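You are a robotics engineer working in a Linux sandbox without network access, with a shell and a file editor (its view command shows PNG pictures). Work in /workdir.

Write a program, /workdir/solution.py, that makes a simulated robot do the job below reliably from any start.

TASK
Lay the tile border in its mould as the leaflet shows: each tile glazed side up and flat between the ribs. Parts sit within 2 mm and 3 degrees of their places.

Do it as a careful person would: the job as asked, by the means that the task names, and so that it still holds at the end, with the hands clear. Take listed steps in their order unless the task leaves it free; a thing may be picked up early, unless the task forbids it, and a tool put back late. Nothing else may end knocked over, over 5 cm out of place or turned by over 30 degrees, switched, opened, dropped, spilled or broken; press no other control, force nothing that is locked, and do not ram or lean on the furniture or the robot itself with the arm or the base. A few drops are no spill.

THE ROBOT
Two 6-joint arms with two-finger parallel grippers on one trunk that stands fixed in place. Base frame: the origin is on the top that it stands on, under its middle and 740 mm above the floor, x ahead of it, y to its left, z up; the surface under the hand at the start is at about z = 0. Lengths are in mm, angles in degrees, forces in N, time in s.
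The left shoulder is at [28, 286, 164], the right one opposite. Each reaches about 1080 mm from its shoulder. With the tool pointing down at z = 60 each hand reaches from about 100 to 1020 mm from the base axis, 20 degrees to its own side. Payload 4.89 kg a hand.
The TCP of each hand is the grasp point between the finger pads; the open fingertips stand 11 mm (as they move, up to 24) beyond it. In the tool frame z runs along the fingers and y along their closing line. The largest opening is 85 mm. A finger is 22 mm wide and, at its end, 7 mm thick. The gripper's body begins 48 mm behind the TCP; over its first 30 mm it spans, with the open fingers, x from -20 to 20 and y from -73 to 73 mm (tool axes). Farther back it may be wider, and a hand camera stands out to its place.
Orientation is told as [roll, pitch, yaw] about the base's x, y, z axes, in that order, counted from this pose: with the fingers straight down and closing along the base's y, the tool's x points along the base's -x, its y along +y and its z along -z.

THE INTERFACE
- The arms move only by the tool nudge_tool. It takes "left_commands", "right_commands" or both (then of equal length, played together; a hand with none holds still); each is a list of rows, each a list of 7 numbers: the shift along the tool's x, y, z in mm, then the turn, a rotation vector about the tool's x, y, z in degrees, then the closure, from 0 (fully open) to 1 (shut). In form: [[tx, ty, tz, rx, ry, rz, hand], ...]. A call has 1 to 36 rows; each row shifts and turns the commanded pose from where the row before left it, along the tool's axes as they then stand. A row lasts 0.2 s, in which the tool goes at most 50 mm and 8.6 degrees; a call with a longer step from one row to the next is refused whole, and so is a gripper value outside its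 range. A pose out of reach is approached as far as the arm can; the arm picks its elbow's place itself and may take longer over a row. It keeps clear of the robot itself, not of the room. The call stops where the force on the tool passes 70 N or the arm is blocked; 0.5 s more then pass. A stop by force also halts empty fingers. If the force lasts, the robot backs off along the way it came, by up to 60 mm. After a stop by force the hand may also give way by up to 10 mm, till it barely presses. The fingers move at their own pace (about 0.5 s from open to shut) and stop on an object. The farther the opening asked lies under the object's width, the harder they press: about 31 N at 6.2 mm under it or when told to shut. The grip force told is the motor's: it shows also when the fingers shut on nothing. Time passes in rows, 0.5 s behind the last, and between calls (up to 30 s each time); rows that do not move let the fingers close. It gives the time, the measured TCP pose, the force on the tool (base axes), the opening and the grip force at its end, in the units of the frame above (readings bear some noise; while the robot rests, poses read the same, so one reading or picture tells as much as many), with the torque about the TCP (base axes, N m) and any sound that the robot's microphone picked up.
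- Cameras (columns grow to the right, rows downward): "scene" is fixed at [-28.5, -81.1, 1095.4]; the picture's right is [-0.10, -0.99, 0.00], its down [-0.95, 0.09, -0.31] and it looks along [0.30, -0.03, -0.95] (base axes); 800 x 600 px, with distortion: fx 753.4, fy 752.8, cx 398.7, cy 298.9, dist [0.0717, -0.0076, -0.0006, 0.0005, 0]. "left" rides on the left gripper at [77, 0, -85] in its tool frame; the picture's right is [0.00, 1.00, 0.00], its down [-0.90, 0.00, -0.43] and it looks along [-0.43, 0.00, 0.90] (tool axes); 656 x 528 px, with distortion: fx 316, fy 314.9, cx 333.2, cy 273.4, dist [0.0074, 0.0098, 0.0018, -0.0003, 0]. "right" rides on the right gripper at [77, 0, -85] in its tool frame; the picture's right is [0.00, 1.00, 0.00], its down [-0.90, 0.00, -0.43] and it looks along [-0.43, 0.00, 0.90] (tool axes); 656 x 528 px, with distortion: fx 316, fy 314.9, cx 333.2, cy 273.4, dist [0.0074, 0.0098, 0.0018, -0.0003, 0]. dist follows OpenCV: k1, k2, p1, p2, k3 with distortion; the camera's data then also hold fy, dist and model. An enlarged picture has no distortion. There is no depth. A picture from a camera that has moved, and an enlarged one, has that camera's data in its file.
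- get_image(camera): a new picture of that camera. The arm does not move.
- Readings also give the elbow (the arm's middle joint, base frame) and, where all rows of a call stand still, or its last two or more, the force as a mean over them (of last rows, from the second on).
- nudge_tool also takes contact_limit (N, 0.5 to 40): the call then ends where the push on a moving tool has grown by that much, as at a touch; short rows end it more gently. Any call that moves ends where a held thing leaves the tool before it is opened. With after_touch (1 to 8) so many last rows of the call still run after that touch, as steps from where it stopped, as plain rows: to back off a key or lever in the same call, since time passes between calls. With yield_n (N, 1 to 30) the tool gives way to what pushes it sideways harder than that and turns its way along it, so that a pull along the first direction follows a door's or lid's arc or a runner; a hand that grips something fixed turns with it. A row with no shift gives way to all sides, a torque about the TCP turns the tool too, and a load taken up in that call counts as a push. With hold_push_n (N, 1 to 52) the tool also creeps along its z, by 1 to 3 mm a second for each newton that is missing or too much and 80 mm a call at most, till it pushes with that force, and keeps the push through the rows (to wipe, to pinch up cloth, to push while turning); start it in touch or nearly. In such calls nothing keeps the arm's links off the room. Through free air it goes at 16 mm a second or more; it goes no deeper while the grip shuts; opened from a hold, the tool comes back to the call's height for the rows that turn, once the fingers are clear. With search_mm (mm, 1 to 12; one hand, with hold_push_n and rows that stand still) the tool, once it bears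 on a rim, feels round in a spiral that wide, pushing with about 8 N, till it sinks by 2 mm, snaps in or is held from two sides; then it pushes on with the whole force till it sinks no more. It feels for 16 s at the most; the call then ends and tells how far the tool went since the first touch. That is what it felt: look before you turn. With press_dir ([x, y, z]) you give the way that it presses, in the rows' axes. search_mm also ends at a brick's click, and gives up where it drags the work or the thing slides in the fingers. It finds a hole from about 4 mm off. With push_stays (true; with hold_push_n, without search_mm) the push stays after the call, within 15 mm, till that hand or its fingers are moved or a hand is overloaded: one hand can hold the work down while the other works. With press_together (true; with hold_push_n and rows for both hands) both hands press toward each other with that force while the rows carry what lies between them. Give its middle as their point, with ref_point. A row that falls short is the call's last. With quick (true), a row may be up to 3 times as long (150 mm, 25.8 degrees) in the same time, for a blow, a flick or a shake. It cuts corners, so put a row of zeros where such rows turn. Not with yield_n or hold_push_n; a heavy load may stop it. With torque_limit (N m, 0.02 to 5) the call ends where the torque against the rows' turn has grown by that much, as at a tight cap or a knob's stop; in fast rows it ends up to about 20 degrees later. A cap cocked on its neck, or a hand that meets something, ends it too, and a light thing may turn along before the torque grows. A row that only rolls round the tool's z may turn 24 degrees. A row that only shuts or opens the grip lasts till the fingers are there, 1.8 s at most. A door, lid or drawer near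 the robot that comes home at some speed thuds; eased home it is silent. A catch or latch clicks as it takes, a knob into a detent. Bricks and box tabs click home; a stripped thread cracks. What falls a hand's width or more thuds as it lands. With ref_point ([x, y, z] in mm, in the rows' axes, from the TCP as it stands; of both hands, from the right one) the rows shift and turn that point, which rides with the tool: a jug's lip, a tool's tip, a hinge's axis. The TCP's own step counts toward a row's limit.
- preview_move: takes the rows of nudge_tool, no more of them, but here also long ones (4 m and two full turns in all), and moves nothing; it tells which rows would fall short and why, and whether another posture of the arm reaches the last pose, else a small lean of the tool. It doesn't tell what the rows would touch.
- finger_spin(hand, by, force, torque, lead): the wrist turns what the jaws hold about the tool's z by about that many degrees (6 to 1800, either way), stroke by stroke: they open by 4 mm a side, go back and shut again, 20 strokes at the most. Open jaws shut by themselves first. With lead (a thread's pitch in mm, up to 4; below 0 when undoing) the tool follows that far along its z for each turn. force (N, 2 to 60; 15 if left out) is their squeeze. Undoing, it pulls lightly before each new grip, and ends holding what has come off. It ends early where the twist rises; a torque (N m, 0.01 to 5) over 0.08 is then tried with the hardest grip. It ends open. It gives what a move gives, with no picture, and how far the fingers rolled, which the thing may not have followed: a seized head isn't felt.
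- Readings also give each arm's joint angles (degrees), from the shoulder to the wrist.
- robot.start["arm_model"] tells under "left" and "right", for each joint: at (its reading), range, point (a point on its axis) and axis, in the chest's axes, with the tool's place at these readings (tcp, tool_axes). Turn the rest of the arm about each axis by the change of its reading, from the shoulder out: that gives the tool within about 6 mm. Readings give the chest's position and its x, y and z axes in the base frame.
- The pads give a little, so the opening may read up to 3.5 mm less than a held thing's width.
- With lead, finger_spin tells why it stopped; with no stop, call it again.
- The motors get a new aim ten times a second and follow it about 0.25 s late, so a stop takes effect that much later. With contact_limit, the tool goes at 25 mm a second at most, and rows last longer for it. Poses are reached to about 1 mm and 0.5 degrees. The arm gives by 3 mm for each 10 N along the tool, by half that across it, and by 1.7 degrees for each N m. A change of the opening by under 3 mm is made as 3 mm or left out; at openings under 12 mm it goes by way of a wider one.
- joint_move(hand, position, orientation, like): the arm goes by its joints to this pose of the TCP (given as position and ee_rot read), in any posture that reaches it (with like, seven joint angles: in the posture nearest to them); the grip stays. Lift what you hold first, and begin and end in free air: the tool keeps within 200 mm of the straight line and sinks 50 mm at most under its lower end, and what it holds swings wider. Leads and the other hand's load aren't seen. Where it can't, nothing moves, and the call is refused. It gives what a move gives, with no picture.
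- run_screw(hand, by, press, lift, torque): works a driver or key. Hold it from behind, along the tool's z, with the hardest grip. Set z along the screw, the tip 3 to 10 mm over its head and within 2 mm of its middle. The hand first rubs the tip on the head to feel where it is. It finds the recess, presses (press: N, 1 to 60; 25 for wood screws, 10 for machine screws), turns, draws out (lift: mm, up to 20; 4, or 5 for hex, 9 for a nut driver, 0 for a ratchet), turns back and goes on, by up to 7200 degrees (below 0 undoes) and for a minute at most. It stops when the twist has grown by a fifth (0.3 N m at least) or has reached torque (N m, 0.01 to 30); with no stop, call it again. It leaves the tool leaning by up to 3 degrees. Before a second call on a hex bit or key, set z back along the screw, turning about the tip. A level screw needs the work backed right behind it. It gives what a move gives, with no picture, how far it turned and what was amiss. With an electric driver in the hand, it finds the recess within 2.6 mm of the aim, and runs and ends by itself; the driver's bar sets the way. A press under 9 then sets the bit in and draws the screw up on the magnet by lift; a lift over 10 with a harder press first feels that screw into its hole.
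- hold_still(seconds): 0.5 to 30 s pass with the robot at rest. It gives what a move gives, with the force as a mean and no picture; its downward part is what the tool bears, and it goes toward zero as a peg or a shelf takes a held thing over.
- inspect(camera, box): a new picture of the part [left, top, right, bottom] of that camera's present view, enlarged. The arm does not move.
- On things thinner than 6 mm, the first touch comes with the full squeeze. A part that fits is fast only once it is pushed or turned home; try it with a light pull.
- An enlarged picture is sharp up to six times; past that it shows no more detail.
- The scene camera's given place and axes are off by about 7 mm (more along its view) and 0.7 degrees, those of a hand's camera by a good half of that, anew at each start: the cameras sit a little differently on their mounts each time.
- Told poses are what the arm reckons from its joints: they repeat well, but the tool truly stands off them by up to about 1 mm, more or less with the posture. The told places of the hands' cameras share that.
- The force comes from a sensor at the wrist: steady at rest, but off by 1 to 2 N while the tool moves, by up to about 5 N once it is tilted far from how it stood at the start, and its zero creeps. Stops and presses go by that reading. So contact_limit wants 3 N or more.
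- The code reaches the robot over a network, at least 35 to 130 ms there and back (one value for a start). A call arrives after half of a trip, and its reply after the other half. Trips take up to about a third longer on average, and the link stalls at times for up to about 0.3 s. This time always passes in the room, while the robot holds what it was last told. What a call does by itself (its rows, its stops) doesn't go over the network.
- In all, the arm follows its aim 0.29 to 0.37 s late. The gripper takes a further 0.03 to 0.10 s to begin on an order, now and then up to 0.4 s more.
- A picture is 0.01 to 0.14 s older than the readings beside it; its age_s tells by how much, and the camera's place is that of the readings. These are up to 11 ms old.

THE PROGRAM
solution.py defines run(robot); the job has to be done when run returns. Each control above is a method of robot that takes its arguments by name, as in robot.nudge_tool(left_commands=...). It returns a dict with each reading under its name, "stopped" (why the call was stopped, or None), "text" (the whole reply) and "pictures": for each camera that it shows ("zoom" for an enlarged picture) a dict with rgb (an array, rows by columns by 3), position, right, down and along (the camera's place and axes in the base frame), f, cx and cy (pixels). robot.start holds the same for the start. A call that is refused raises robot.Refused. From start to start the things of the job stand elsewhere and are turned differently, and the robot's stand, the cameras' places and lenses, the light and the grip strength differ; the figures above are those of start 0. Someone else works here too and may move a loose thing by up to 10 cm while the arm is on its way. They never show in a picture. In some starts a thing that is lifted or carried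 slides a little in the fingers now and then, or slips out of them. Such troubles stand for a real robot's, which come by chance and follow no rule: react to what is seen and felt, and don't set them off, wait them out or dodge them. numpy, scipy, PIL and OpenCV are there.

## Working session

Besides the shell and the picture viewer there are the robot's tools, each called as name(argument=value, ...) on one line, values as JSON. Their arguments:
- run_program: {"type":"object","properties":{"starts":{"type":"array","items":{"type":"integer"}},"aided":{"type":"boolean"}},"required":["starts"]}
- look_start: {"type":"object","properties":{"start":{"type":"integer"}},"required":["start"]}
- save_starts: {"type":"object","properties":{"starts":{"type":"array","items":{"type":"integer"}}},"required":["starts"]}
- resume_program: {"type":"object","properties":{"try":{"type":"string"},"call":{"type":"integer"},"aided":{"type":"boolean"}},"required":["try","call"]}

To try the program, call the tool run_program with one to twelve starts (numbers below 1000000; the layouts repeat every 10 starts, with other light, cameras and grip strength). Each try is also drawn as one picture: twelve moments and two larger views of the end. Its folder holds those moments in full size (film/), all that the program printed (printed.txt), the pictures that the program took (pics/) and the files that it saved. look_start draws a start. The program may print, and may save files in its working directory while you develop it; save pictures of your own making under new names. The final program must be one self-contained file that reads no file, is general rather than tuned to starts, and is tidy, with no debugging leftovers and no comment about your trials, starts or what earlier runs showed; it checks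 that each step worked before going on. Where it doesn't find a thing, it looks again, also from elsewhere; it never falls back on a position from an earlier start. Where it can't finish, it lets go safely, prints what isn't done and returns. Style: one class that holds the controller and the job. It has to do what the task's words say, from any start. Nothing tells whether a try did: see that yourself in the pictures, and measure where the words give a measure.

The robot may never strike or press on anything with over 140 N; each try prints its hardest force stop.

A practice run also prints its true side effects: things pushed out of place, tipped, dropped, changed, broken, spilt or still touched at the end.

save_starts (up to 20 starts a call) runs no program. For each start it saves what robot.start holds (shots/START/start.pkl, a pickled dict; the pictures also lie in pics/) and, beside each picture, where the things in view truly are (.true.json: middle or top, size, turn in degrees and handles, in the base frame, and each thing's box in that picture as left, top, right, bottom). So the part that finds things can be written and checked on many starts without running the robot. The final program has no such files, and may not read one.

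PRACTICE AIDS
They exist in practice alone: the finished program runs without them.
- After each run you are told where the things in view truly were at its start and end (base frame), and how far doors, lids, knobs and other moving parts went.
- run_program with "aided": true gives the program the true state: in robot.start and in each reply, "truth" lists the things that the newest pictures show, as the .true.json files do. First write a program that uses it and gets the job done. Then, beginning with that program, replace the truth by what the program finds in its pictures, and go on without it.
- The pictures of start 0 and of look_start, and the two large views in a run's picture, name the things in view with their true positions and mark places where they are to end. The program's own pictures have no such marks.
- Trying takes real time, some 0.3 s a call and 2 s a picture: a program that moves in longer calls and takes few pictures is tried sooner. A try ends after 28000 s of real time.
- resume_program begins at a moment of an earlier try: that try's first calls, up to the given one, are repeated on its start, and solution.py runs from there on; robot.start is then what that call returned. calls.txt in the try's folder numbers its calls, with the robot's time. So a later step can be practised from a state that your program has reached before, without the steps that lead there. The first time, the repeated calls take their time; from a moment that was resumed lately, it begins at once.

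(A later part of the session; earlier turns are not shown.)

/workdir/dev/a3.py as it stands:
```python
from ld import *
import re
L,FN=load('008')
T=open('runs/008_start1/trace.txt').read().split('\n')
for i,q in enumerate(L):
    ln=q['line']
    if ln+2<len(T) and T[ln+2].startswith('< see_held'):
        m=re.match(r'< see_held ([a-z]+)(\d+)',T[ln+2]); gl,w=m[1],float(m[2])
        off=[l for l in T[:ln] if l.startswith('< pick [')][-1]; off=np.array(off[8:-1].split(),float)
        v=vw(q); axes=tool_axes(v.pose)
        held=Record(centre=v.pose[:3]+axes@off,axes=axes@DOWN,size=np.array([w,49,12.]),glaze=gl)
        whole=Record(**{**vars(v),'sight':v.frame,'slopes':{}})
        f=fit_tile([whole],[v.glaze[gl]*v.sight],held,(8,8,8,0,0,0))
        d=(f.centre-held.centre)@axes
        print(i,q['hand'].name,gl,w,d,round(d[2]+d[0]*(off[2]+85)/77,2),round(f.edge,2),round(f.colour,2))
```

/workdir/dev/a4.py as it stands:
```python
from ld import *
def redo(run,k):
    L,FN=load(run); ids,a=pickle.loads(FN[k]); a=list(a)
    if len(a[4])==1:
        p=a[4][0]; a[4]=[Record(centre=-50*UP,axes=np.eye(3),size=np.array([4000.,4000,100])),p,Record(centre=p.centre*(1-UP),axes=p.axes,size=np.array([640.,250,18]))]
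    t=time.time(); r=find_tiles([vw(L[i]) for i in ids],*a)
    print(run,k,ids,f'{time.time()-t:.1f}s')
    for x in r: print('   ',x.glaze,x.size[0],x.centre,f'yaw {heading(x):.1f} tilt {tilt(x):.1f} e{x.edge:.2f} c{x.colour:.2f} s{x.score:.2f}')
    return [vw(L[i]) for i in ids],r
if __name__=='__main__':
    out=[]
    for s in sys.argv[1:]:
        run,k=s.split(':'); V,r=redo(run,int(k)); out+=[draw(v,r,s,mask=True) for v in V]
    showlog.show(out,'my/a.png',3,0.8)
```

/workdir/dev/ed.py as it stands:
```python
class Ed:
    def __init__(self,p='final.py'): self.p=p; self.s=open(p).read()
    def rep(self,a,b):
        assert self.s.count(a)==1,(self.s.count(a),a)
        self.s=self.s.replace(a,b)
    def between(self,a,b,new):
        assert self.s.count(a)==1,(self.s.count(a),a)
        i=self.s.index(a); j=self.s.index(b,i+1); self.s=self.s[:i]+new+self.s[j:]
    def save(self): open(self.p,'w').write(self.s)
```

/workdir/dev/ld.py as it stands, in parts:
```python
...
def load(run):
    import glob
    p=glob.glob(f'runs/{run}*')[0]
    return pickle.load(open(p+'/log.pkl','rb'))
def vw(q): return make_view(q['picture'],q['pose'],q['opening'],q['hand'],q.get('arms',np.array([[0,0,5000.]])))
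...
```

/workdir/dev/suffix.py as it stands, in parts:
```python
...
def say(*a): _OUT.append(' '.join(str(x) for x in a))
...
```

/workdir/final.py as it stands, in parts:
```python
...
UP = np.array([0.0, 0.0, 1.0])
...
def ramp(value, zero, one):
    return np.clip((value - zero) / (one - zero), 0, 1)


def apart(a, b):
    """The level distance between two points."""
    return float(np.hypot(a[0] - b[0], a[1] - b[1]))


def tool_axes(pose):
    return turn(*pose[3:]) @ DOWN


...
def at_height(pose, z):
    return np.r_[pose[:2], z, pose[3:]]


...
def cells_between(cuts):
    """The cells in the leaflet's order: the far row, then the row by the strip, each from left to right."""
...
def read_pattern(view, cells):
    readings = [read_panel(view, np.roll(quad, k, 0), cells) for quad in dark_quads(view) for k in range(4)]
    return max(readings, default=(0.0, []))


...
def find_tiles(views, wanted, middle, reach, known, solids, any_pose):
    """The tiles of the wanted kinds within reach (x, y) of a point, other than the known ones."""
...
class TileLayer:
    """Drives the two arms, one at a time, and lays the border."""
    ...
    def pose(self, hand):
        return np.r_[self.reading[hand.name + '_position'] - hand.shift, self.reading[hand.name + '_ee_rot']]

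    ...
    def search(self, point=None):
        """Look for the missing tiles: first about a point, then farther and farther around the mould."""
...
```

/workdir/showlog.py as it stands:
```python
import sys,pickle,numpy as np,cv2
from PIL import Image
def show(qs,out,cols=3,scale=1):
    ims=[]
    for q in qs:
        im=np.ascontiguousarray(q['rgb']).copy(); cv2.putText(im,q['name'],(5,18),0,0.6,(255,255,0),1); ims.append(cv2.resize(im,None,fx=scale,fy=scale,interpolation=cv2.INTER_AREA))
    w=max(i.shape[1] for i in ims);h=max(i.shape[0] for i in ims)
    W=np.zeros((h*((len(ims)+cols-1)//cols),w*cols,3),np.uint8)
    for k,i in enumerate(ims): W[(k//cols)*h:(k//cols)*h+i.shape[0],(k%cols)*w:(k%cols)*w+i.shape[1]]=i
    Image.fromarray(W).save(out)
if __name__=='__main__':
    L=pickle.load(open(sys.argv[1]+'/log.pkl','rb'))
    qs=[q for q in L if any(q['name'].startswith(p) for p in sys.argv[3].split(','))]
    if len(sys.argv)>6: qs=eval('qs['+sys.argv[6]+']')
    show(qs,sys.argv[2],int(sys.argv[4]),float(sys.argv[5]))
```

View /workdir/my/b.png

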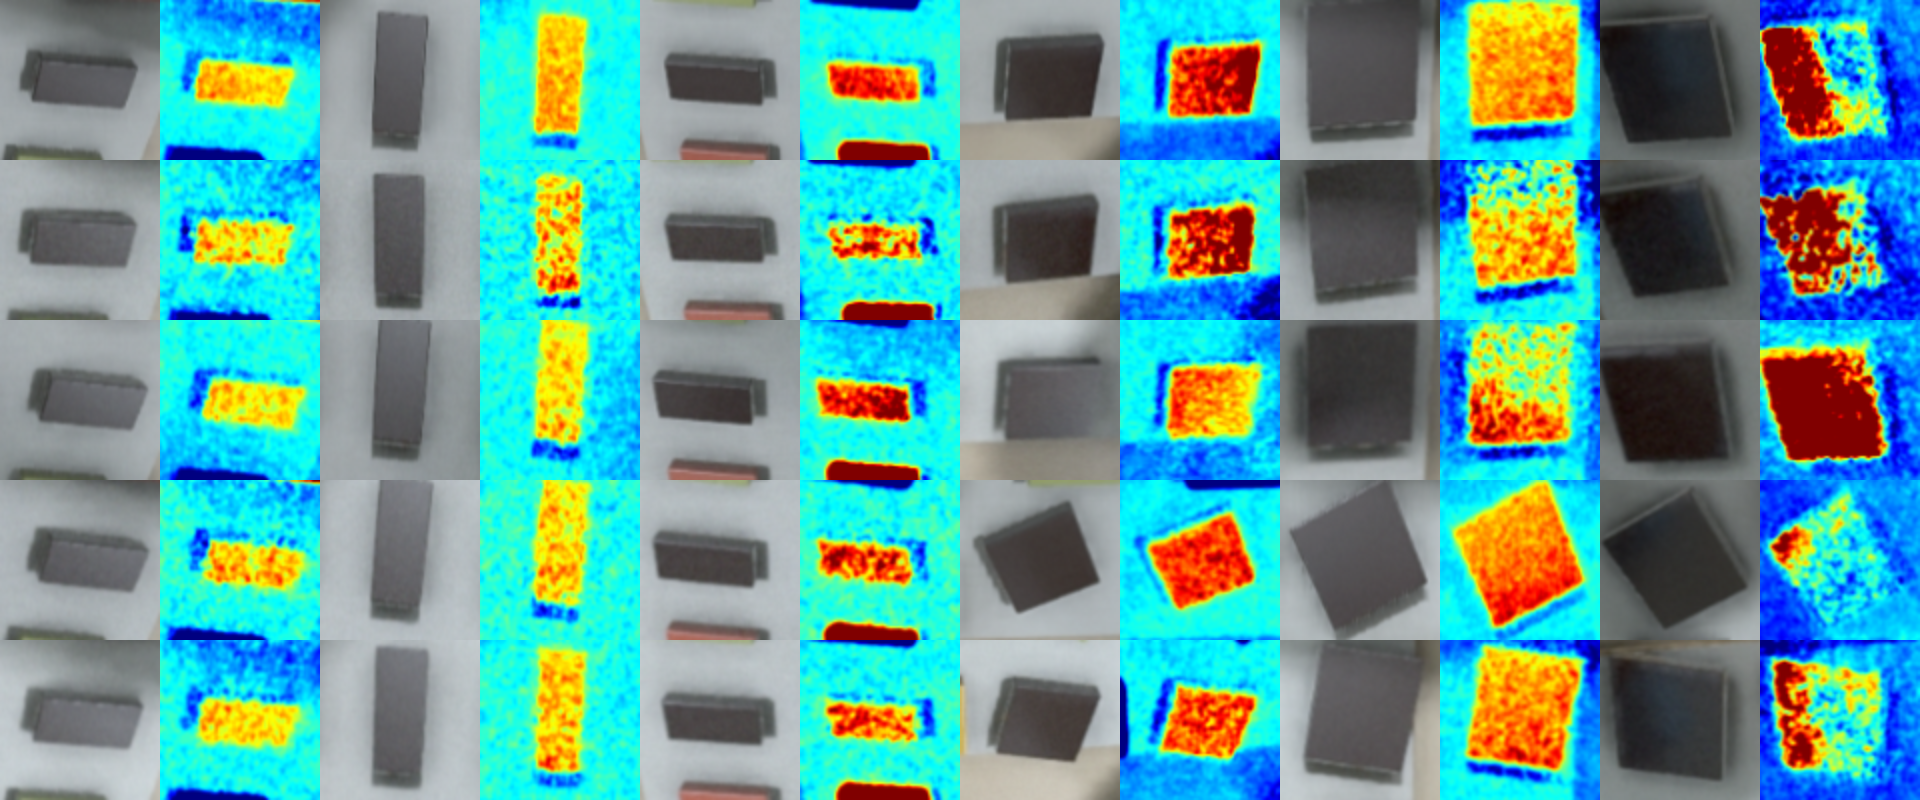

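View /workdir/my/a.png

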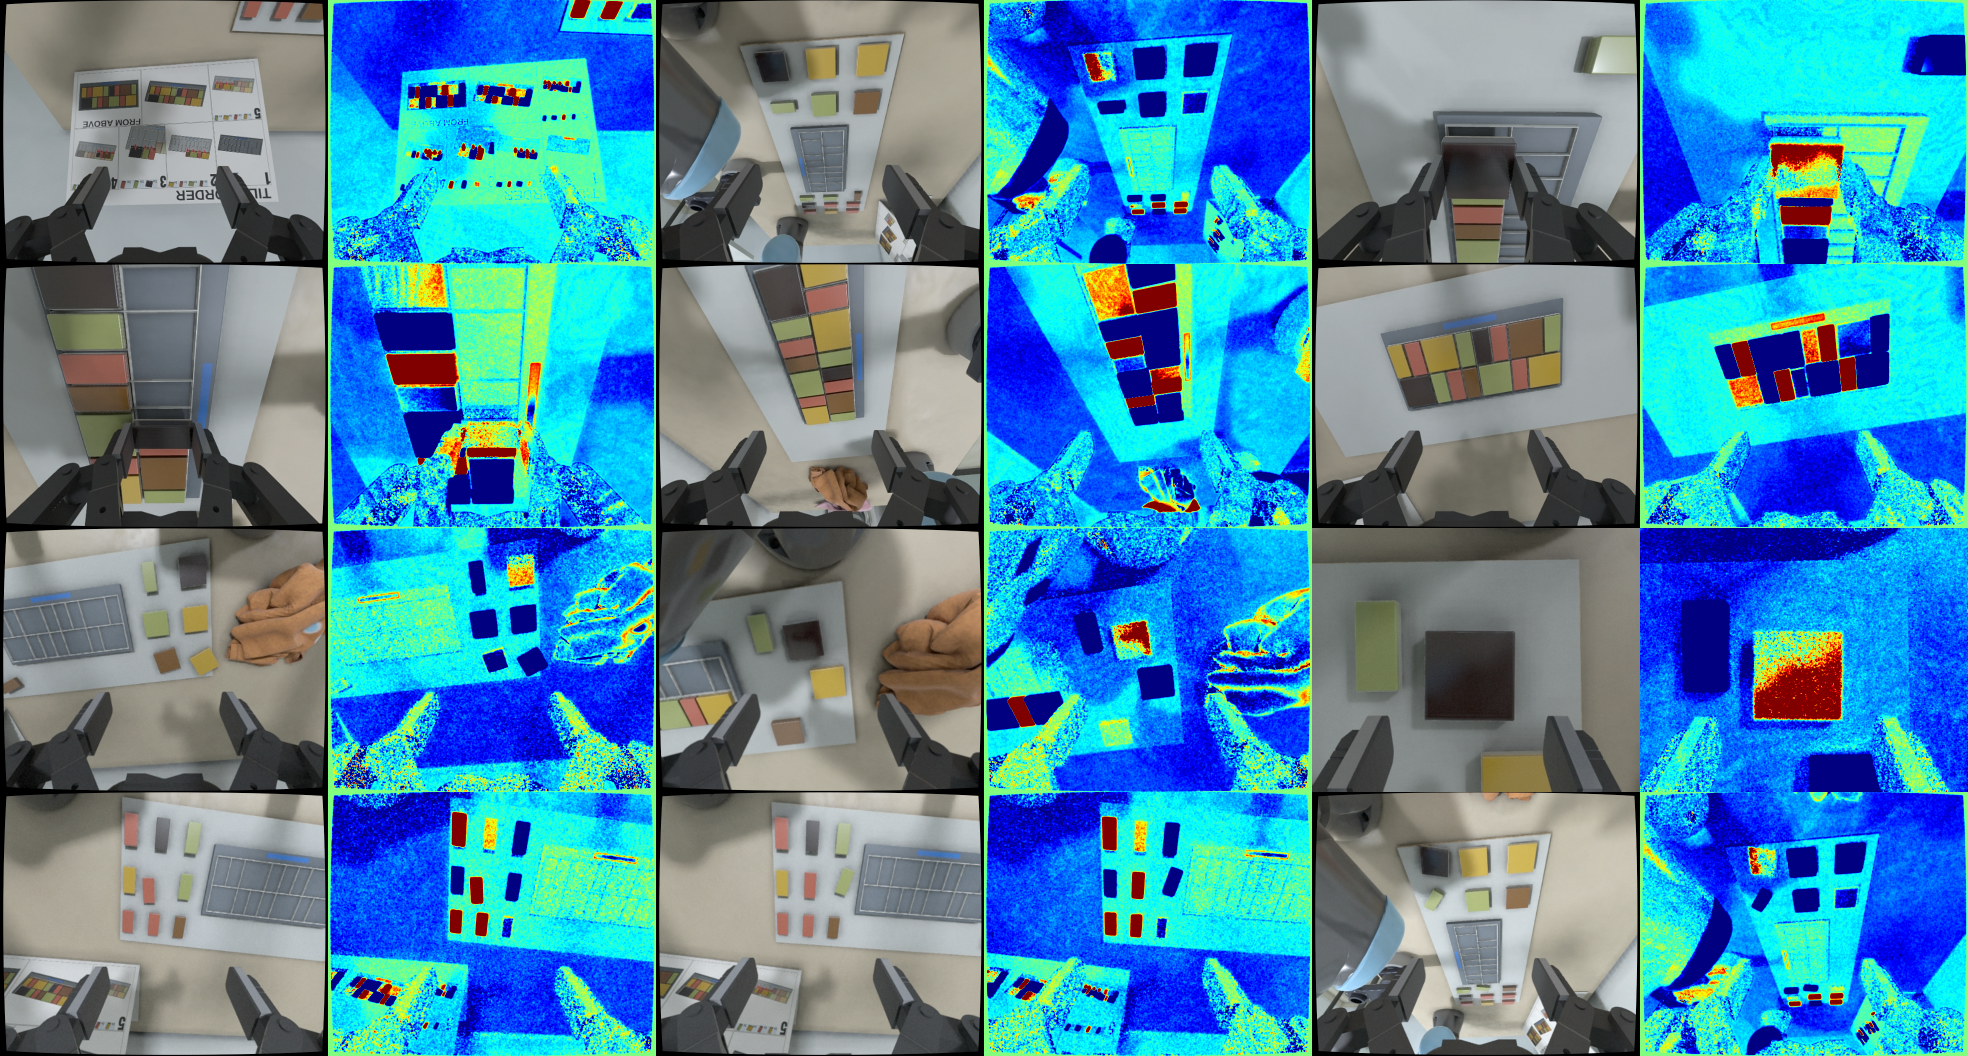

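```bash
cd /workdir && cat > dev/e3.py <<'EOF'
from ed import Ed
e=Ed()
e.between('''    bluish = ramp(''','''    return maps''','''    # Black glaze is a little purple, shadows are a little green and the mould's floor is blue.
    red, green, blue = np.log(rgb + 3).transpose(2, 0, 1)
    lightness = value * (1 - 5 * np.clip(red + blue - 2 * green, -0.1, 0.07)) * (1 + 0.5 * ramp(blue - red, 0.09, 0.2))
    maps['black'] = ramp(lightness, 0.58, 0.36) * ramp(vivid * value, 0.13, 0.07)
''')
e.save()
EOF
python dev/e3.py; cat > dev/a8.py <<'EOF'
from ld import *
import re,glob
from a4 import redo
for run in ('008','009_start2','009_start5','009_start7','009_start10'):
    L,FN=load(run); T=open(glob.glob(f'runs/{run}*')[0]+'/trace.txt').read()
    for k in (0,1):
        ids,a=pickle.loads(FN[k]); a=list(a); a[0]=[w for w in a[0] if w[0]=='black']; w=(23,49)[k]
        r=find_tiles([vw(L[i]) for i in ids],*a)
        old=re.search(r'\n {7}(black%d .*)'%w,T)[1]; near=re.search(r'fit (black%d \[.*?\])'%w,T)[1]
        print(run,[(x.size[0],x.centre[:2],round(x.edge,2),round(x.colour,2)) for x in r],'\n      old',old,'near',near)
    cells=cells_between([(1,0),(1,2),(1,3),(1,5),(1,6),(1,7),(1,8),(1,10),(-1,0),(-1,1),(-1,3),(-1,4),(-1,5),(-1,6),(-1,8),(-1,9),(-1,10)])
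    print(read_pattern(vw(L[11]),cells)[0])
redo('009_start5',3)
EOF
python dev/a8.py; python dev/a3.py | grep black
```

```text
008 [(np.float64(23.0), array([ 169.01, -220.22]), np.float64(0.55), np.float64(0.93))] 
      old black23 [ 169.3 -220.2   15. ] yaw -91.6 tilt 0.0 e0.54 c0.50 near black23 [ 167.  -219.7   15. ]
008 [(np.float64(49.0), array([184.04, 290.1 ]), np.float64(0.55), np.float64(0.64))] 
      old black49 [189.4 289.9  15. ] yaw 88.4 tilt 0.0 e0.48 c0.55 near black49 [183.3 289.6  15. ]
0.9970085
009_start2 [(np.float64(23.0), array([ 192.8 , -209.53]), np.float64(0.53), np.float64(0.88))] 
      old black23 [ 193.1 -209.5   15. ] yaw -88.8 tilt 0.0 e0.53 c0.57 near black23 [ 191.5 -209.8   15. ]
009_start2 [(np.float64(49.0), array([178.34, 300.45]), np.float64(0.5), np.float64(0.61))] 
      old black49 [184.2 299.2  15. ] yaw 5.1 tilt 0.0 e0.42 c0.56 near black49 [178.3 299.9  15. ]
0.8485131
009_start5 [(np.float64(23.0), array([ 174.85, -104.34]), np.float64(0.52), np.float64(0.82))] 
      old black23 [ 180.7 -104.7   15. ] yaw 87.3 tilt 0.0 e0.49 c0.49 near black23 [ 173.6 -104.4   15. ]
009_start5 [(np.float64(49.0), array([203.75, 404.99]), np.float64(0.43), np.float64(0.7))] 
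      old black49 [209.2 405.3  15. ] yaw -2.6 tilt 0.0 e0.40 c0.57 near black49 [202.7 405.8  15. ]
0.95052546
009_start7 [(np.float64(23.0), array([ 163.88, -208.94]), np.float64(0.52), np.float64(0.85))] 
      old black23 [ 169.4 -209.2   15. ] yaw 87.2 tilt 0.0 e0.50 c0.47 near black23 [ 162.7 -208.9   15. ]
009_start7 [(np.float64(49.0), array([203.3 , 276.14]), np.float64(0.56), np.float64(0.82))] 
      old black49 [204.  276.4  15. ] yaw 21.7 tilt 0.0 e0.55 c0.69 near black49 [203.1 275.8  15. ]
0.9784664
009_start10 [(np.float64(23.0), array([ 171.54, -219.53]), np.float64(0.52), np.float64(0.89))] 
      old black23 [ 173.3 -219.4   15. ] yaw -91.3 tilt 0.0 e0.47 c0.51 near black23 [ 170.3 -219.6   15. ]
009_start10 [(np.float64(49.0), array([195.25, 296.45]), np.float64(0.46), np.float64(0.73))] 
      old black49 [195.4 296.3  15. ] yaw -14.1 tilt 0.0 e0.46 c0.64 near black49 [191.6 296.6  15. ]
0.9637291
009_start5 3 [43, 44, 45] 25.1s
    black 49.0 [219.73 374.5   15.  ] yaw 85.6 tilt 0.0 e0.44 c0.67 s0.84
42 left black 49.0 [-0.59 -0.75  0.91] 0.12 0.59 0.71
55 right black 23.0 [-2.69 -0.35  3.47] -0.15 0.58 0.66
```

```bash
cd /workdir && cat > dev/chaos.py <<'EOF'

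# ======== dev only: induced troubles
import os
_C = Record(rng=None, count={}, cell=None, mode=None)
_P = dict(drop=0.35, tumble=0.08, offset=0.25)
_tc3 = TileLayer.try_cell
def _tc4(self, cell):
    if _C.rng is None: _C.rng = np.random.default_rng(int(abs(self.mould[0] * 1e4)) % 100000)
    _C.cell = (cell.u, cell.v); _C.mode = None
    if _C.count.get(_C.cell, 0) < 1:
        x = _C.rng.random()
        for name, p in _P.items():
            if x < p: _C.mode = name; break
            x -= p
    return _tc3(self, cell)
TileLayer.try_cell = _tc4
def _used(what):
    _C.count[_C.cell] = _C.count.get(_C.cell, 0) + 1; _C.mode = None; say('!!! CHAOS', what)
_m2 = TileLayer.move
def _m3(self, hand, way, opening=None, step=40, **o):
    if step == 30 and hand.holding and _C.mode in ('drop', 'tumble'):
        shut = hand.opening; a, b = way[0], way[-1]
        if apart(a, b) > 90:
            if _C.mode == 'drop':
                f = _C.rng.uniform(0.3, 1.0); p = a + (b - a) * f; _used(f'drop at {p}')
                rows = self.rows(hand, [a, p], 30, 8); n = len(rows)
                hand.aim = p; hand.opening = shut + 20
                rows += self.rows(hand, [a + (b - a) * min(1, f + 45 / apart(a, b))], 25, 8)
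                self.reading = self.robot.nudge_tool(**{hand.name + '_commands': rows[:36]}); hand.aim = self.pose(hand)
            else:
                p = a.copy(); p[2] += 5; p[:2] = a[:2] + (b - a)[:2] * 0.15; ang = _C.rng.uniform(55, 68); _used(f'tumble at {p} {ang}')
                q = p.copy(); q[4] = ang; q[:3] += 18 * (tool_axes(p)[:, 2] - tool_axes(q)[:, 2]) + 8 * UP
                _m2(self, hand, [a, p, q]); _m2(self, hand, [hand.aim], shut + 20); _m2(self, hand, [at_height(hand.aim, 90), at_height(p, 100)])
            _m2(self, hand, [at_height(hand.aim, hand.aim[2] + 15)]); _m2(self, hand, [hand.aim], shut)
            return False
    return _m2(self, hand, way, opening, step, **o)
TileLayer.move = _m3
_sh = TileLayer.see_held
def _sh2(self, hand, view, tile, offset):
    r = _sh(self, hand, view, tile, offset)
    if r is not None and _C.mode == 'offset':
        a = _C.rng.uniform(0, 6.28); d = _C.rng.uniform(2.5, 5) * np.array([np.cos(a), np.sin(a), 0]); _used(f'offset {-d}'); r.centre = r.centre + d
    return r
TileLayer.see_held = _sh2
EOF
cat final.py dev/suffix.py dev/chaos.py > solution.py; python -c "import solution"
```

```text
(no output)
```

run_program(starts=[13,14,16,18,19,11], aided=true)

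```text
start 13: the program ran to its end; ended at 827 s after 656 calls; force stops 0; side effects: none; picture: runs/010_start13/film.png
truly, at the start (base frame, mm): mosaic mould middle [246.0, 20.0, 16.0], turned -92.0 degrees; square yellow tile middle [344.0, 295.0, 15.0], turned -141.0 degrees; narrow red tile middle [252.0, -216.0, 15.0], turned -92.0 degrees; square green tile middle [270.0, 214.0, 15.0], turned -92.0 degrees; narrow brown tile middle [339.0, -164.0, 15.0], turned -92.0 degrees; narrow red tile middle [165.0, -267.0, 15.0], turned -92.0 degrees; narrow green tile middle [169.0, -157.0, 15.0], turned -92.0 degrees; square black tile middle [188.0, 297.0, 15.0], turned -92.0 degrees; narrow green tile middle [169.0, 217.0, 15.0], turned -84.0 degrees; square brown tile middle [355.0, 210.0, 15.0], turned -92.0 degrees; narrow red tile middle [335.0, -274.0, 15.0], turned -92.0 degrees; narrow black tile middle [167.0, -212.0, 15.0], turned -92.0 degrees; narrow green tile middle [254.0, -161.0, 15.0], turned -92.0 degrees; square yellow tile middle [273.0, 294.0, 15.0], turned -92.0 degrees; narrow red tile middle [323.0, -205.0, 15.0], turned 74.0 degrees; narrow yellow tile middle [250.0, -271.0, 15.0], turned -92.0 degrees
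truly, at the end (base frame, mm): mosaic mould middle [246.0, 20.0, 16.0], turned -92.0 degrees; square yellow tile middle [282.0, 122.0, 25.0], turned -92.0 degrees; narrow red tile middle [228.0, 60.0, 25.0], turned -92.0 degrees; square green tile middle [279.0, 45.0, 25.0], turned -92.0 degrees; narrow brown tile middle [277.0, 5.0, 25.0], turned -92.0 degrees; narrow red tile middle [222.0, -70.0, 25.0], turned -92.0 degrees; narrow green tile middle [231.0, 137.0, 25.0], turned -93.0 degrees; square black tile middle [273.0, -85.0, 25.0], turned -93.0 degrees; narrow green tile middle [225.0, 7.0, 25.0], turned -92.0 degrees; square brown tile middle [229.0, 99.0, 25.0], turned -92.0 degrees; narrow red tile middle [276.0, -20.0, 25.0], turned -92.0 degrees; narrow black tile middle [227.0, 33.0, 25.0], turned -93.0 degrees; narrow green tile middle [275.0, -47.0, 25.0], turned -93.0 degrees; square yellow tile middle [224.0, -31.0, 25.0], turned -92.0 degrees; narrow red tile middle [280.0, 84.0, 25.0], turned 88.0 degrees; narrow yellow tile middle [221.0, -96.0, 25.0], turned -93.0 degrees
scans 10 seats 15 shifts 7 lost 8 real 1283 cpu 78

start 14: the program ran to its end; ended at 917 s after 662 calls; force stops 0; side effects: none; picture: runs/010_start14/film.png
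truly, at the start (base frame, mm): mosaic mould middle [239.0, 14.0, 16.0], turned -91.0 degrees; square yellow tile middle [346.0, 287.0, 15.0], turned -91.0 degrees; narrow red tile middle [251.0, -221.0, 15.0], turned -91.0 degrees; square green tile middle [255.0, 201.0, 15.0], turned -40.0 degrees; narrow brown tile middle [337.0, -168.0, 15.0], turned -91.0 degrees; narrow red tile middle [165.0, -274.0, 15.0], turned -91.0 degrees; narrow green tile middle [167.0, -164.0, 15.0], turned -91.0 degrees; square black tile middle [176.0, 290.0, 15.0], turned -91.0 degrees; narrow green tile middle [174.0, 210.0, 15.0], turned -91.0 degrees; square brown tile middle [344.0, 207.0, 15.0], turned -91.0 degrees; narrow red tile middle [335.0, -278.0, 15.0], turned -91.0 degrees; narrow black tile middle [166.0, -219.0, 15.0], turned -91.0 degrees; narrow green tile middle [252.0, -166.0, 15.0], turned -91.0 degrees; square yellow tile middle [261.0, 289.0, 15.0], turned -91.0 degrees; narrow red tile middle [346.0, -223.0, 15.0], turned -132.0 degrees; narrow yellow tile middle [250.0, -276.0, 15.0], turned -91.0 degrees
truly, at the end (base frame, mm): mosaic mould middle [240.0, 14.0, 16.0], turned -91.0 degrees; square yellow tile middle [273.0, 118.0, 25.0], turned -91.0 degrees; narrow red tile middle [221.0, 54.0, 25.0], turned -91.0 degrees; square green tile middle [272.0, 40.0, 25.0], turned -1.0 degrees; narrow brown tile middle [271.0, 0.0, 25.0], turned -91.0 degrees; narrow red tile middle [218.0, -76.0, 25.0], turned -92.0 degrees; narrow green tile middle [222.0, 132.0, 25.0], turned -91.0 degrees; square black tile middle [270.0, -90.0, 25.0], turned -91.0 degrees; narrow green tile middle [219.0, 2.0, 25.0], turned -91.0 degrees; square brown tile middle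 [221.0, 93.0, 25.0], turned -91.0 degrees; narrow red tile middle [271.0, -25.0, 25.0], turned -91.0 degrees; narrow black tile middle [220.0, 27.0, 25.0], turned 89.0 degrees; narrow green tile middle [270.0, -51.0, 25.0], turned -92.0 degrees; square yellow tile middle [218.0, -37.0, 25.0], turned -91.0 degrees; narrow red tile middle [273.0, 79.0, 25.0], turned -91.0 degrees; narrow yellow tile middle [217.0, -102.0, 25.0], turned -91.0 degrees
scans 10 seats 16 shifts 9 lost 7 real 1423 cpu 105

start 16: the program ran to its end; ended at 5441 s after 7687 calls; force stops 0; side effects: none; picture: runs/010_start16/film.png
truly, at the start (base frame, mm): mosaic mould middle [253.0, 20.0, 16.0], turned -90.0 degrees; square yellow tile middle [354.0, 295.0, 15.0], turned -90.0 degrees; narrow red tile middle [268.0, -215.0, 15.0], turned -90.0 degrees; square green tile middle [253.0, 213.0, 15.0], turned -84.0 degrees; narrow brown tile middle [353.0, -160.0, 15.0], turned -90.0 degrees; narrow red tile middle [183.0, -269.0, 15.0], turned -90.0 degrees; narrow green tile middle [183.0, -159.0, 15.0], turned -90.0 degrees; square black tile middle [197.0, 300.0, 15.0], turned 153.0 degrees; square brown tile middle [354.0, 215.0, 15.0], turned -90.0 degrees; narrow red tile middle [353.0, -270.0, 15.0], turned -90.0 degrees; narrow black tile middle [183.0, -214.0, 15.0], turned -90.0 degrees; narrow green tile middle [268.0, -160.0, 15.0], turned -90.0 degrees; square yellow tile middle [269.0, 295.0, 15.0], turned -90.0 degrees; narrow red tile middle [353.0, -215.0, 15.0], turned -90.0 degrees; narrow yellow tile middle [268.0, -270.0, 15.0], turned -90.0 degrees; leaflet middle [533.0, -445.0, 133.0], turned -86.0 degrees
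truly, at the end (base frame, mm): mosaic mould middle [250.0, 19.0, 16.0], turned -91.0 degrees; square yellow tile middle [284.0, 122.0, 25.0], turned -91.0 degrees; narrow red tile middle [231.0, 59.0, 25.0], turned -91.0 degrees; square green tile middle [282.0, 45.0, 25.0], turned -91.0 degrees; narrow brown tile middle [282.0, 6.0, 25.0], turned -91.0 degrees; narrow red tile middle [228.0, -71.0, 25.0], turned -91.0 degrees; narrow green tile middle [165.0, -154.0, 21.0], turned -165.0 degrees; square black tile middle [280.0, -85.0, 25.0], turned 179.0 degrees; narrow green tile middle [184.0, 216.0, 15.0], turned -90.0 degrees; square brown tile middle [231.0, 97.0, 25.0], turned -91.0 degrees; narrow red tile middle [281.0, -20.0, 25.0], turned -91.0 degrees; narrow black tile middle [230.0, 33.0, 25.0], turned 88.0 degrees; narrow green tile middle [280.0, -46.0, 25.0], turned -91.0 degrees; square yellow tile middle [294.0, 208.0, 15.0], turned -89.0 degrees; narrow red tile middle [284.0, 84.0, 25.0], turned -91.0 degrees; narrow yellow tile middle [228.0, -97.0, 25.0], turned -91.0 degrees
Not done: some tiles could not be laid
Not laid: the green tile at u = -117 mm, v = -26 mm
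Not laid: the green tile at u = 13 mm, v = -26 mm
Not laid: the yellow tile at u = 52 mm, v = -26 mm
scans 475 seats 13 shifts 67 lost 6 real 8926 cpu 527

start 18: the program ran to its end; ended at 983 s after 718 calls; force stops 0; side effects: none; picture: runs/010_start18/film.png
truly, at the start (base frame, mm): mosaic mould middle [247.0, 19.0, 16.0], turned -93.0 degrees; square yellow tile middle [361.0, 288.0, 15.0], turned -93.0 degrees; narrow red tile middle [252.0, -217.0, 15.0], turned -93.0 degrees; square green tile middle [272.0, 213.0, 15.0], turned -93.0 degrees; narrow brown tile middle [339.0, -166.0, 15.0], turned -93.0 degrees; narrow red tile middle [164.0, -268.0, 15.0], turned -93.0 degrees; narrow green tile middle [169.0, -158.0, 15.0], turned -93.0 degrees; square black tile middle [179.0, 312.0, 15.0], turned 34.0 degrees; narrow green tile middle [187.0, 217.0, 15.0], turned -93.0 degrees; square brown tile middle [357.0, 208.0, 15.0], turned -93.0 degrees; narrow red tile middle [334.0, -276.0, 15.0], turned -93.0 degrees; narrow black tile middle [167.0, -213.0, 15.0], turned -93.0 degrees; narrow green tile middle [254.0, -162.0, 15.0], turned -93.0 degrees; square yellow tile middle [276.0, 293.0, 15.0], turned -93.0 degrees; narrow red tile middle [336.0, -221.0, 15.0], turned -93.0 degrees; narrow yellow tile middle [249.0, -272.0, 15.0], turned -93.0 degrees
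truly, at the end (base frame, mm): mosaic mould middle [247.0, 19.0, 16.0], turned -93.0 degrees; square yellow tile middle [285.0, 121.0, 25.0], turned -93.0 degrees; narrow red tile middle [230.0, 59.0, 25.0], turned -92.0 degrees; square green tile middle [280.0, 43.0, 25.0], turned -93.0 degrees; narrow brown tile middle [278.0, 5.0, 25.0], turned -92.0 degrees; narrow red tile middle [223.0, -70.0, 25.0], turned -93.0 degrees; narrow green tile middle [233.0, 137.0, 25.0], turned -93.0 degrees; square black tile middle [274.0, -86.0, 25.0], turned -3.0 degrees; narrow green tile middle [226.0, 7.0, 25.0], turned -93.0 degrees; square brown tile middle [231.0, 97.0, 25.0], turned -93.0 degrees; narrow red tile middle [278.0, -21.0, 25.0], turned -93.0 degrees; narrow black tile middle [228.0, 33.0, 25.0], turned -94.0 degrees; narrow green tile middle [276.0, -48.0, 25.0], turned 87.0 degrees; square yellow tile middle [225.0, -32.0, 25.0], turned -93.0 degrees; narrow red tile middle [283.0, 83.0, 25.0], turned -93.0 degrees; narrow yellow tile middle [222.0, -97.0, 25.0], turned -93.0 degrees
scans 11 seats 18 shifts 10 lost 5 real 1556 cpu 93

start 19: the program ran to its end; ended at 895 s after 655 calls; force stops 0; side effects: none; picture: runs/010_start19/film.png
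truly, at the start (base frame, mm): mosaic mould middle [251.0, -21.0, 16.0], turned -88.0 degrees; square yellow tile middle [341.0, 258.0, 15.0], turned -88.0 degrees; narrow red tile middle [276.0, -255.0, 15.0], turned -88.0 degrees; square green tile middle [259.0, 175.0, 15.0], turned -88.0 degrees; narrow brown tile middle [359.0, -197.0, 15.0], turned -88.0 degrees; narrow red tile middle [193.0, -313.0, 15.0], turned -88.0 degrees; narrow green tile middle [189.0, -203.0, 15.0], turned -88.0 degrees; square black tile middle [171.0, 251.0, 15.0], turned -88.0 degrees; narrow green tile middle [163.0, 159.0, 15.0], turned 62.0 degrees; square brown tile middle [358.0, 183.0, 15.0], turned -125.0 degrees; narrow red tile middle [363.0, -307.0, 15.0], turned -88.0 degrees; narrow black tile middle [191.0, -258.0, 15.0], turned -88.0 degrees; narrow green tile middle [274.0, -200.0, 15.0], turned -88.0 degrees; square yellow tile middle [256.0, 255.0, 15.0], turned -88.0 degrees; narrow red tile middle [361.0, -252.0, 15.0], turned -88.0 degrees; narrow yellow tile middle [278.0, -310.0, 15.0], turned -88.0 degrees
truly, at the end (base frame, mm): mosaic mould middle [251.0, -21.0, 16.0], turned -88.0 degrees; square yellow tile middle [279.0, 85.0, 25.0], turned -88.0 degrees; narrow red tile middle [230.0, 18.0, 25.0], turned -88.0 degrees; square green tile middle [282.0, 6.0, 25.0], turned -88.0 degrees; narrow brown tile middle [284.0, -32.0, 25.0], turned -88.0 degrees; narrow red tile middle [234.0, -113.0, 25.0], turned -88.0 degrees; narrow green tile middle [232.0, -35.0, 25.0], turned 92.0 degrees; square black tile middle [287.0, -123.0, 25.0], turned 2.0 degrees; narrow green tile middle [227.0, 95.0, 25.0], turned 92.0 degrees; square brown tile middle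 [228.0, 57.0, 25.0], turned -87.0 degrees; narrow red tile middle [285.0, -58.0, 25.0], turned -87.0 degrees; narrow black tile middle [231.0, -9.0, 25.0], turned -88.0 degrees; narrow green tile middle [286.0, -85.0, 25.0], turned -88.0 degrees; square yellow tile middle [233.0, -73.0, 25.0], turned -88.0 degrees; narrow red tile middle [281.0, 45.0, 25.0], turned -88.0 degrees; narrow yellow tile middle [236.0, -139.0, 25.0], turned -88.0 degrees
scans 11 seats 17 shifts 7 lost 7 real 1417 cpu 87

start 11: the program ran to its end; ended at 1094 s after 752 calls; force stops 0; side effects: none; picture: runs/010_start11/film.png
truly, at the start (base frame, mm): mosaic mould middle [244.0, 13.0, 16.0], turned -92.0 degrees; square yellow tile middle [353.0, 285.0, 15.0], turned -92.0 degrees; narrow red tile middle [252.0, -222.0, 15.0], turned -92.0 degrees; square green tile middle [266.0, 207.0, 15.0], turned -92.0 degrees; narrow brown tile middle [351.0, -164.0, 15.0], turned 179.0 degrees; narrow red tile middle [165.0, -275.0, 15.0], turned -92.0 degrees; narrow green tile middle [169.0, -165.0, 15.0], turned -92.0 degrees; square black tile middle [184.0, 290.0, 15.0], turned -92.0 degrees; narrow green tile middle [181.0, 210.0, 15.0], turned -92.0 degrees; square brown tile middle [351.0, 205.0, 15.0], turned -92.0 degrees; narrow red tile middle [335.0, -280.0, 15.0], turned -92.0 degrees; narrow black tile middle [167.0, -220.0, 15.0], turned -92.0 degrees; narrow green tile middle [254.0, -167.0, 15.0], turned -92.0 degrees; square yellow tile middle [268.0, 287.0, 15.0], turned -92.0 degrees; narrow red tile middle [337.0, -225.0, 15.0], turned -92.0 degrees; narrow yellow tile middle [250.0, -277.0, 15.0], turned -92.0 degrees
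truly, at the end (base frame, mm): mosaic mould middle [244.0, 13.0, 16.0], turned -92.0 degrees; square yellow tile middle [280.0, 117.0, 25.0], turned -2.0 degrees; narrow red tile middle [225.0, 53.0, 25.0], turned -92.0 degrees; square green tile middle [277.0, 39.0, 25.0], turned -92.0 degrees; narrow brown tile middle [275.0, 0.0, 25.0], turned -92.0 degrees; narrow red tile middle [221.0, -76.0, 25.0], turned -92.0 degrees; narrow green tile middle [228.0, 131.0, 25.0], turned -92.0 degrees; square black tile middle [272.0, -91.0, 25.0], turned -92.0 degrees; narrow green tile middle [223.0, 1.0, 25.0], turned -92.0 degrees; square brown tile middle [227.0, 92.0, 25.0], turned -92.0 degrees; narrow red tile middle [275.0, -26.0, 25.0], turned -92.0 degrees; narrow black tile middle [224.0, 28.0, 25.0], turned 88.0 degrees; narrow green tile middle [274.0, -52.0, 25.0], turned -92.0 degrees; square yellow tile middle [222.0, -38.0, 25.0], turned -92.0 degrees; narrow red tile middle [279.0, 78.0, 25.0], turned -92.0 degrees; narrow yellow tile middle [220.0, -103.0, 25.0], turned -92.0 degrees
scans 13 seats 20 shifts 9 lost 6 real 1735 cpu 106
```

```bash
cd /workdir; du -sh runs/010_start16; grep -v '^   mv\|^   pic\|^   mould\|^# call' runs/010_start16/trace.txt | sed -n '/try_cell cell(green,-117/,$p' | cut -c1-190 | head -150
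```

```text
1.3G	runs/010_start16
> try_cell cell(green,-117.0,-26.0) t 451.0
> lay right green23 [ 183.6 -159.6   15. ] yaw -90.1 tilt 0.0 e0.61 c0.93 grip(w49.0 d3 op66.0 sqTrue) cell(green,-117.0,-26.0) 89.79 t 454.8
> pick right green23 [ 183.6 -159.6   15. ] yaw -90.1 tilt 0.0 e0.61 c0.93 grip(w49.0 d3 op66.0 sqTrue) t 454.8
   fit green23 [ 183.3 -159.9   15. ] yaw -90.5 tilt 0.0 e0.58 c1.00 d [-0.3 -0.3  0. ]
< pick [-0.4  0.  18.6]
!!! CHAOS tumble at [ 190.8 -115.6   67.4    0.     0.    89.4] 65.81531910562728
> scan right [ 183.5 -159.8] 220 True t 474.1
   find 6 [('green', 23)] 3.9s
       green23 [ 168.6 -154.2   25.4] yaw 13.4 tilt 62.3 e0.43 c0.79
       TRUE {'name': 'narrow green tile', 'centre': [165.0, -154.0, 21.0], 'yaw': -166.0, 'tilt': 90, 'foot_top_z': [9.0, 32.0]}
< carry False
> try_cell cell(green,-117.0,-26.0) t 483.3
> shift green23 [ 168.6 -154.2   25.4] yaw 13.4 tilt 62.3 e0.43 c0.79 t 483.3
< shift False
> shift green23 [ 168.6 -154.2   25.4] yaw 13.4 tilt 62.3 e0.43 c0.79 t 492.3
< shift False
> refind green23 [ 168.6 -154.2   25.4] yaw 13.4 tilt 62.3 e0.43 c0.79 t 497.3
> scan right [ 168.6 -154.2] 220 True t 497.3
   find 7 [('green', 23)] 4.0s
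       green23 [ 168.7 -153.4   24.3] yaw 12.5 tilt 66.1 e0.43 c0.81
       TRUE {'name': 'narrow green tile', 'centre': [165.0, -154.0, 21.0], 'yaw': -166.0, 'tilt': 90, 'foot_top_z': [9.0, 32.0]}
> try_cell cell(green,-117.0,-26.0) t 511.2
> shift green23 [ 168.7 -153.4   24.3] yaw 12.5 tilt 66.1 e0.43 c0.81 t 511.2
< shift False
> shift green23 [ 168.7 -153.4   24.3] yaw 12.5 tilt 66.1 e0.43 c0.81 t 520.1
< shift False
> refind green23 [ 168.7 -153.4   24.3] yaw 12.5 tilt 66.1 e0.43 c0.81 t 524.8
> scan right [ 168.7 -153.4] 220 True t 524.8
   find 8 [('green', 23)] 4.3s
       green23 [ 168.  -153.7   23. ] yaw 12.6 tilt 62.1 e0.43 c0.78
       TRUE {'name': 'narrow green tile', 'centre': [165.0, -154.0, 21.0], 'yaw': -166.0, 'tilt': 90, 'foot_top_z': [9.0, 32.0]}
> try_cell cell(green,-117.0,-26.0) t 538.7
> shift green23 [ 168.  -153.7   23. ] yaw 12.6 tilt 62.1 e0.43 c0.78 t 538.7
< shift False
> shift green23 [ 168.  -153.7   23. ] yaw 12.6 tilt 62.1 e0.43 c0.78 t 548.0
< shift False
> refind green23 [ 168.  -153.7   23. ] yaw 12.6 tilt 62.1 e0.43 c0.78 t 552.8
> scan right [ 168.  -153.7] 220 True t 552.8
   find 9 [('green', 23)] 3.6s
       green23 [ 169.1 -153.1   23.9] yaw 13.3 tilt 66.3 e0.43 c0.85
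       TRUE {'name': 'narrow green tile', 'centre': [165.0, -154.0, 21.0], 'yaw': -166.0, 'tilt': 90, 'foot_top_z': [9.0, 32.0]}
> try_cell cell(green,-117.0,-26.0) t 566.7
> shift green23 [ 169.1 -153.1   23.9] yaw 13.3 tilt 66.3 e0.43 c0.85 t 566.7
< shift False
> shift green23 [ 169.1 -153.1   23.9] yaw 13.3 tilt 66.3 e0.43 c0.85 t 574.9
< shift False
> refind green23 [ 169.1 -153.1   23.9] yaw 13.3 tilt 66.3 e0.43 c0.85 t 579.6
> scan right [ 169.1 -153.1] 220 True t 579.6
   find 10 [('green', 23)] 4.0s
       green23 [ 168.8 -153.8   25.3] yaw 13.2 tilt 66.6 e0.42 c0.83
       TRUE {'name': 'narrow green tile', 'centre': [165.0, -154.0, 21.0], 'yaw': -166.0, 'tilt': 90, 'foot_top_z': [9.0, 32.0]}
> try_cell cell(green,-117.0,-26.0) t 593.6
> shift green23 [ 168.8 -153.8   25.3] yaw 13.2 tilt 66.6 e0.42 c0.83 t 593.6
< shift False
> shift green23 [ 168.8 -153.8   25.3] yaw 13.2 tilt 66.6 e0.42 c0.83 t 602.9
< shift False
> refind green23 [ 168.8 -153.8   25.3] yaw 13.2 tilt 66.6 e0.42 c0.83 t 607.8
> scan right [ 168.8 -153.8] 220 True t 607.8
   find 11 [('green', 23)] 3.6s
       green23 [ 169.5 -152.7   24.9] yaw 15.0 tilt 74.2 e0.36 c0.78
       TRUE {'name': 'narrow green tile', 'centre': [165.0, -154.0, 21.0], 'yaw': -166.0, 'tilt': 90, 'foot_top_z': [9.0, 32.0]}
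> try_cell cell(green,-117.0,-26.0) t 621.3
> shift green23 [ 169.5 -152.7   24.9] yaw 15.0 tilt 74.2 e0.36 c0.78 t 621.3
< shift False
> shift green23 [ 169.5 -152.7   24.9] yaw 15.0 tilt 74.2 e0.36 c0.78 t 629.8
< shift False
> refind green23 [ 169.5 -152.7   24.9] yaw 15.0 tilt 74.2 e0.36 c0.78 t 634.0
> scan right [ 169.5 -152.7] 220 True t 634.0
   find 12 [('green', 23)] 3.9s
       green23 [ 168.7 -153.1   24.2] yaw 13.1 tilt 66.0 e0.44 c0.83
       TRUE {'name': 'narrow green tile', 'centre': [165.0, -154.0, 21.0], 'yaw': -166.0, 'tilt': 90, 'foot_top_z': [9.0, 32.0]}
> try_cell cell(green,-117.0,-26.0) t 648.1
> shift green23 [ 168.7 -153.1   24.2] yaw 13.1 tilt 66.0 e0.44 c0.83 t 648.1
< shift False
> shift green23 [ 168.7 -153.1   24.2] yaw 13.1 tilt 66.0 e0.44 c0.83 t 656.7
< shift False
> refind green23 [ 168.7 -153.1   24.2] yaw 13.1 tilt 66.0 e0.44 c0.83 t 661.0
> scan right [ 168.7 -153.1] 220 True t 661.0
   find 13 [('green', 23)] 4.3s
       green23 [ 170.5 -152.9   20.2] yaw 13.3 tilt 75.3 e0.40 c0.73
       TRUE {'name': 'narrow green tile', 'centre': [165.0, -154.0, 21.0], 'yaw': -166.0, 'tilt': 90, 'foot_top_z': [9.0, 32.0]}
> try_cell cell(brown,-78.0,-26.0) t 674.3
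> lay left brown49 [354.  215.7  15. ] yaw -90.1 tilt 0.0 e0.63 c1.00 grip(w49.0 d3 op66.0 sqTrue) cell(brown,-78.0,-26.0) 89.79 t 682.5
> pick left brown49 [354.  215.7  15. ] yaw -90.1 tilt 0.0 e0.63 c1.00 grip(w49.0 d3 op66.0 sqTrue) t 682.5
   fit brown49 [353.6 214.4  15. ] yaw -89.9 tilt 0.0 e0.62 c1.00 d [-0.3 -1.3  0. ]
< pick [-0.2 -0.  18.8]
< carry True
   fit brown49 [231.5  97.8  45.4] yaw 89.7 tilt 0.1 e0.62 c0.91 d [-0.3 -0.5 -0.6]
< see_held brown49 [231.4  98.3  44.7] yaw 89.7 tilt 0.1
!!! CHAOS offset [-3.3  0.6 -0. ]
> seat left cell(brown,-78.0,-26.0) brown49 [232.3  97.9  25. ] yaw -90.2 tilt 0.0 89.82 t 699.2
< touch 34.20
> try_cell cell(red,-39.0,-26.0) t 717.9
> lay right red23 [ 268.5 -215.    15. ] yaw 89.5 tilt 0.0 e0.70 c1.00 grip(w49.0 d3 op66.0 sqTrue) cell(red,-39.0,-26.0) 89.82 t 721.8
> pick right red23 [ 268.5 -215.    15. ] yaw 89.5 tilt 0.0 e0.70 c1.00 grip(w49.0 d3 op66.0 sqTrue) t 721.8
   fit red23 [ 268.2 -215.1   15. ] yaw 89.9 tilt 0.0 e0.64 c1.00 d [-0.3 -0.1  0. ]
< pick [-0.5 -0.  18.8]
< carry True
   fit red23 [232.7  60.1  44. ] yaw 89.9 tilt 0.2 e0.57 c1.00 d [-0.4  1.3 -1.7]
< see_held red23 [232.7  58.8  45.7] yaw 89.9 tilt 0.2
> seat right cell(red,-39.0,-26.0) red23 [232.2  59.2  25. ] yaw -90.1 tilt 0.0 89.86 t 738.6
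< touch 30.70
> try_cell cell(black,-13.0,-26.0) t 747.1
> shift black23 [ 183.7 -214.5   15. ] yaw -90.8 tilt 0.0 e0.56 c0.89 t 747.1
> pick right black23 [ 183.7 -214.5   15. ] yaw -90.8 tilt 0.0 e0.56 c0.89 grip(w49.0 d3 op66.0 sqFalse) t 747.1
   fit black23 [ 183.1 -215.    15. ] yaw -90.2 tilt 0.0 e0.70 c0.90 d [-0.6 -0.5  0. ]
< pick [-5.5 -0.  18.5]
> set_down right black23 [ 183.1 -215.    15. ] yaw -90.2 tilt 0.0 e0.56 c0.89 grip(w49.0 d3 op66.0 sqFalse) [ 232.6 -192.6   34.1    0.    15.    89.2] black23 [ 232.6 -191.6   15. ] yaw -9
< carry True
< shift True
> try_cell cell(black,-13.0,-26.0) t 764.2
> lay right black23 [ 232.6 -191.6   15. ] yaw -90.8 tilt 0.0 grip(w49.0 d3 op66.0 sqTrue) cell(black,-13.0,-26.0) 89.86 t 764.2
> pick right black23 [ 232.6 -191.6   15. ] yaw -90.8 tilt 0.0 grip(w49.0 d3 op66.0 sqTrue) t 764.2
   fit black23 [ 232.2 -192.1   15. ] yaw -89.7 tilt 0.0 e0.58 c0.90 d [-0.4 -0.5  0. ]
< pick [-0.3  0.  18.4]
!!! CHAOS drop at [232.2 -17.3  64.3  -0.    0.   90. ]
> scan right [231.7 -16.9] 220 True t 776.7
   find 14 [('black', 23)] 10.2s
       black23 [232.7 -31.8  24.6] yaw 91.7 tilt 0.8 e0.54 c0.70
       TRUE {'name': 'narrow black tile', 'centre': [233.0, -32.0, 25.0], 'yaw': -88.0, 'tilt': 0, 'foot_top_z': [19.0, 31.0]}
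< carry False
> try_cell cell(black,-13.0,-26.0) t 786.2
> shift black23 [232.7 -31.8  24.6] yaw 91.7 tilt 0.8 e0.54 c0.70 t 786.2
> pick right black23 [232.7 -31.8  24.6] yaw 91.7 tilt 0.8 e0.54 c0.70 grip(w23.0 d0 op40.0 sqFalse) t 786.2
   fit black23 [232.7 -31.9  24.6] yaw 91.6 tilt 0.8 e0.57 c0.84 d [-0.  -0.1  0. ]
< pick [-0.4  0.  23.9]
> set_down right black23 [232.7 -31.9  24.6] yaw 91.6 tilt 0.8 e0.54 c0.70 grip(w23.0 d0 op40.0 sqFalse) [ 240.7 -175.6   38.9    0.     0.    46.7] black23 [ 240.7 -175.6   15. ] yaw 136.7 
< carry True
< shift True
> try_cell cell(black,-13.0,-26.0) t 816.1
> lay right black23 [ 240.7 -175.6   15. ] yaw 136.7 tilt 0.0 grip(w49.0 d3 op66.0 sqTrue) cell(black,-13.0,-26.0) 89.86 t 816.1
> pick right black23 [ 240.7 -175.6   15. ] yaw 136.7 tilt 0.0 grip(w49.0 d3 op66.0 sqTrue) t 816.1
   fit black23 [ 240.7 -175.2   15. ] yaw 136.4 tilt 0.0 e0.60 c1.00 d [0.  0.4 0. ]
< pick [-0.1 -0.  18.5]
< carry True
   fit black23 [231.8  30.8  42.5] yaw 89.9 tilt 0.3 e0.60 c0.66 d [-0.1 -1.8 -4. ]
< see_held black23 [231.5  32.6  40. ] yaw 89.9 tilt 0.3
> seat right cell(black,-13.0,-26.0) black23 [232.   33.2  25. ] yaw -90.1 tilt 0.0 89.90 t 834.3
< touch 30.70
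> try_cell cell(green,13.0,-26.0) t 842.2
> shift green23 [ 170.5 -152.9   20.2] yaw 13.3 tilt 75.3 e0.40 c0.73 t 842.2
< shift False
> shift green23 [ 170.5 -152.9   20.2] yaw 13.3 tilt 75.3 e0.40 c0.73 t 847.4
< shift False
> refind green23 [ 170.5 -152.9   20.2] yaw 13.3 tilt 75.3 e0.40 c0.73 t 852.2
> scan right [ 170.5 -152.9] 220 True t 852.2
   find 15 [('green', 23)] 3.8s
       green23 [ 170.6 -153.2   19.9] yaw 13.4 tilt 73.8 e0.40 c0.75
       TRUE {'name': 'narrow green tile', 'centre': [165.0, -154.0, 21.0], 'yaw': -165.0, 'tilt': 90, 'foot_top_z': [9.0, 32.0]}
> try_cell cell(green,13.0,-26.0) t 865.8
```

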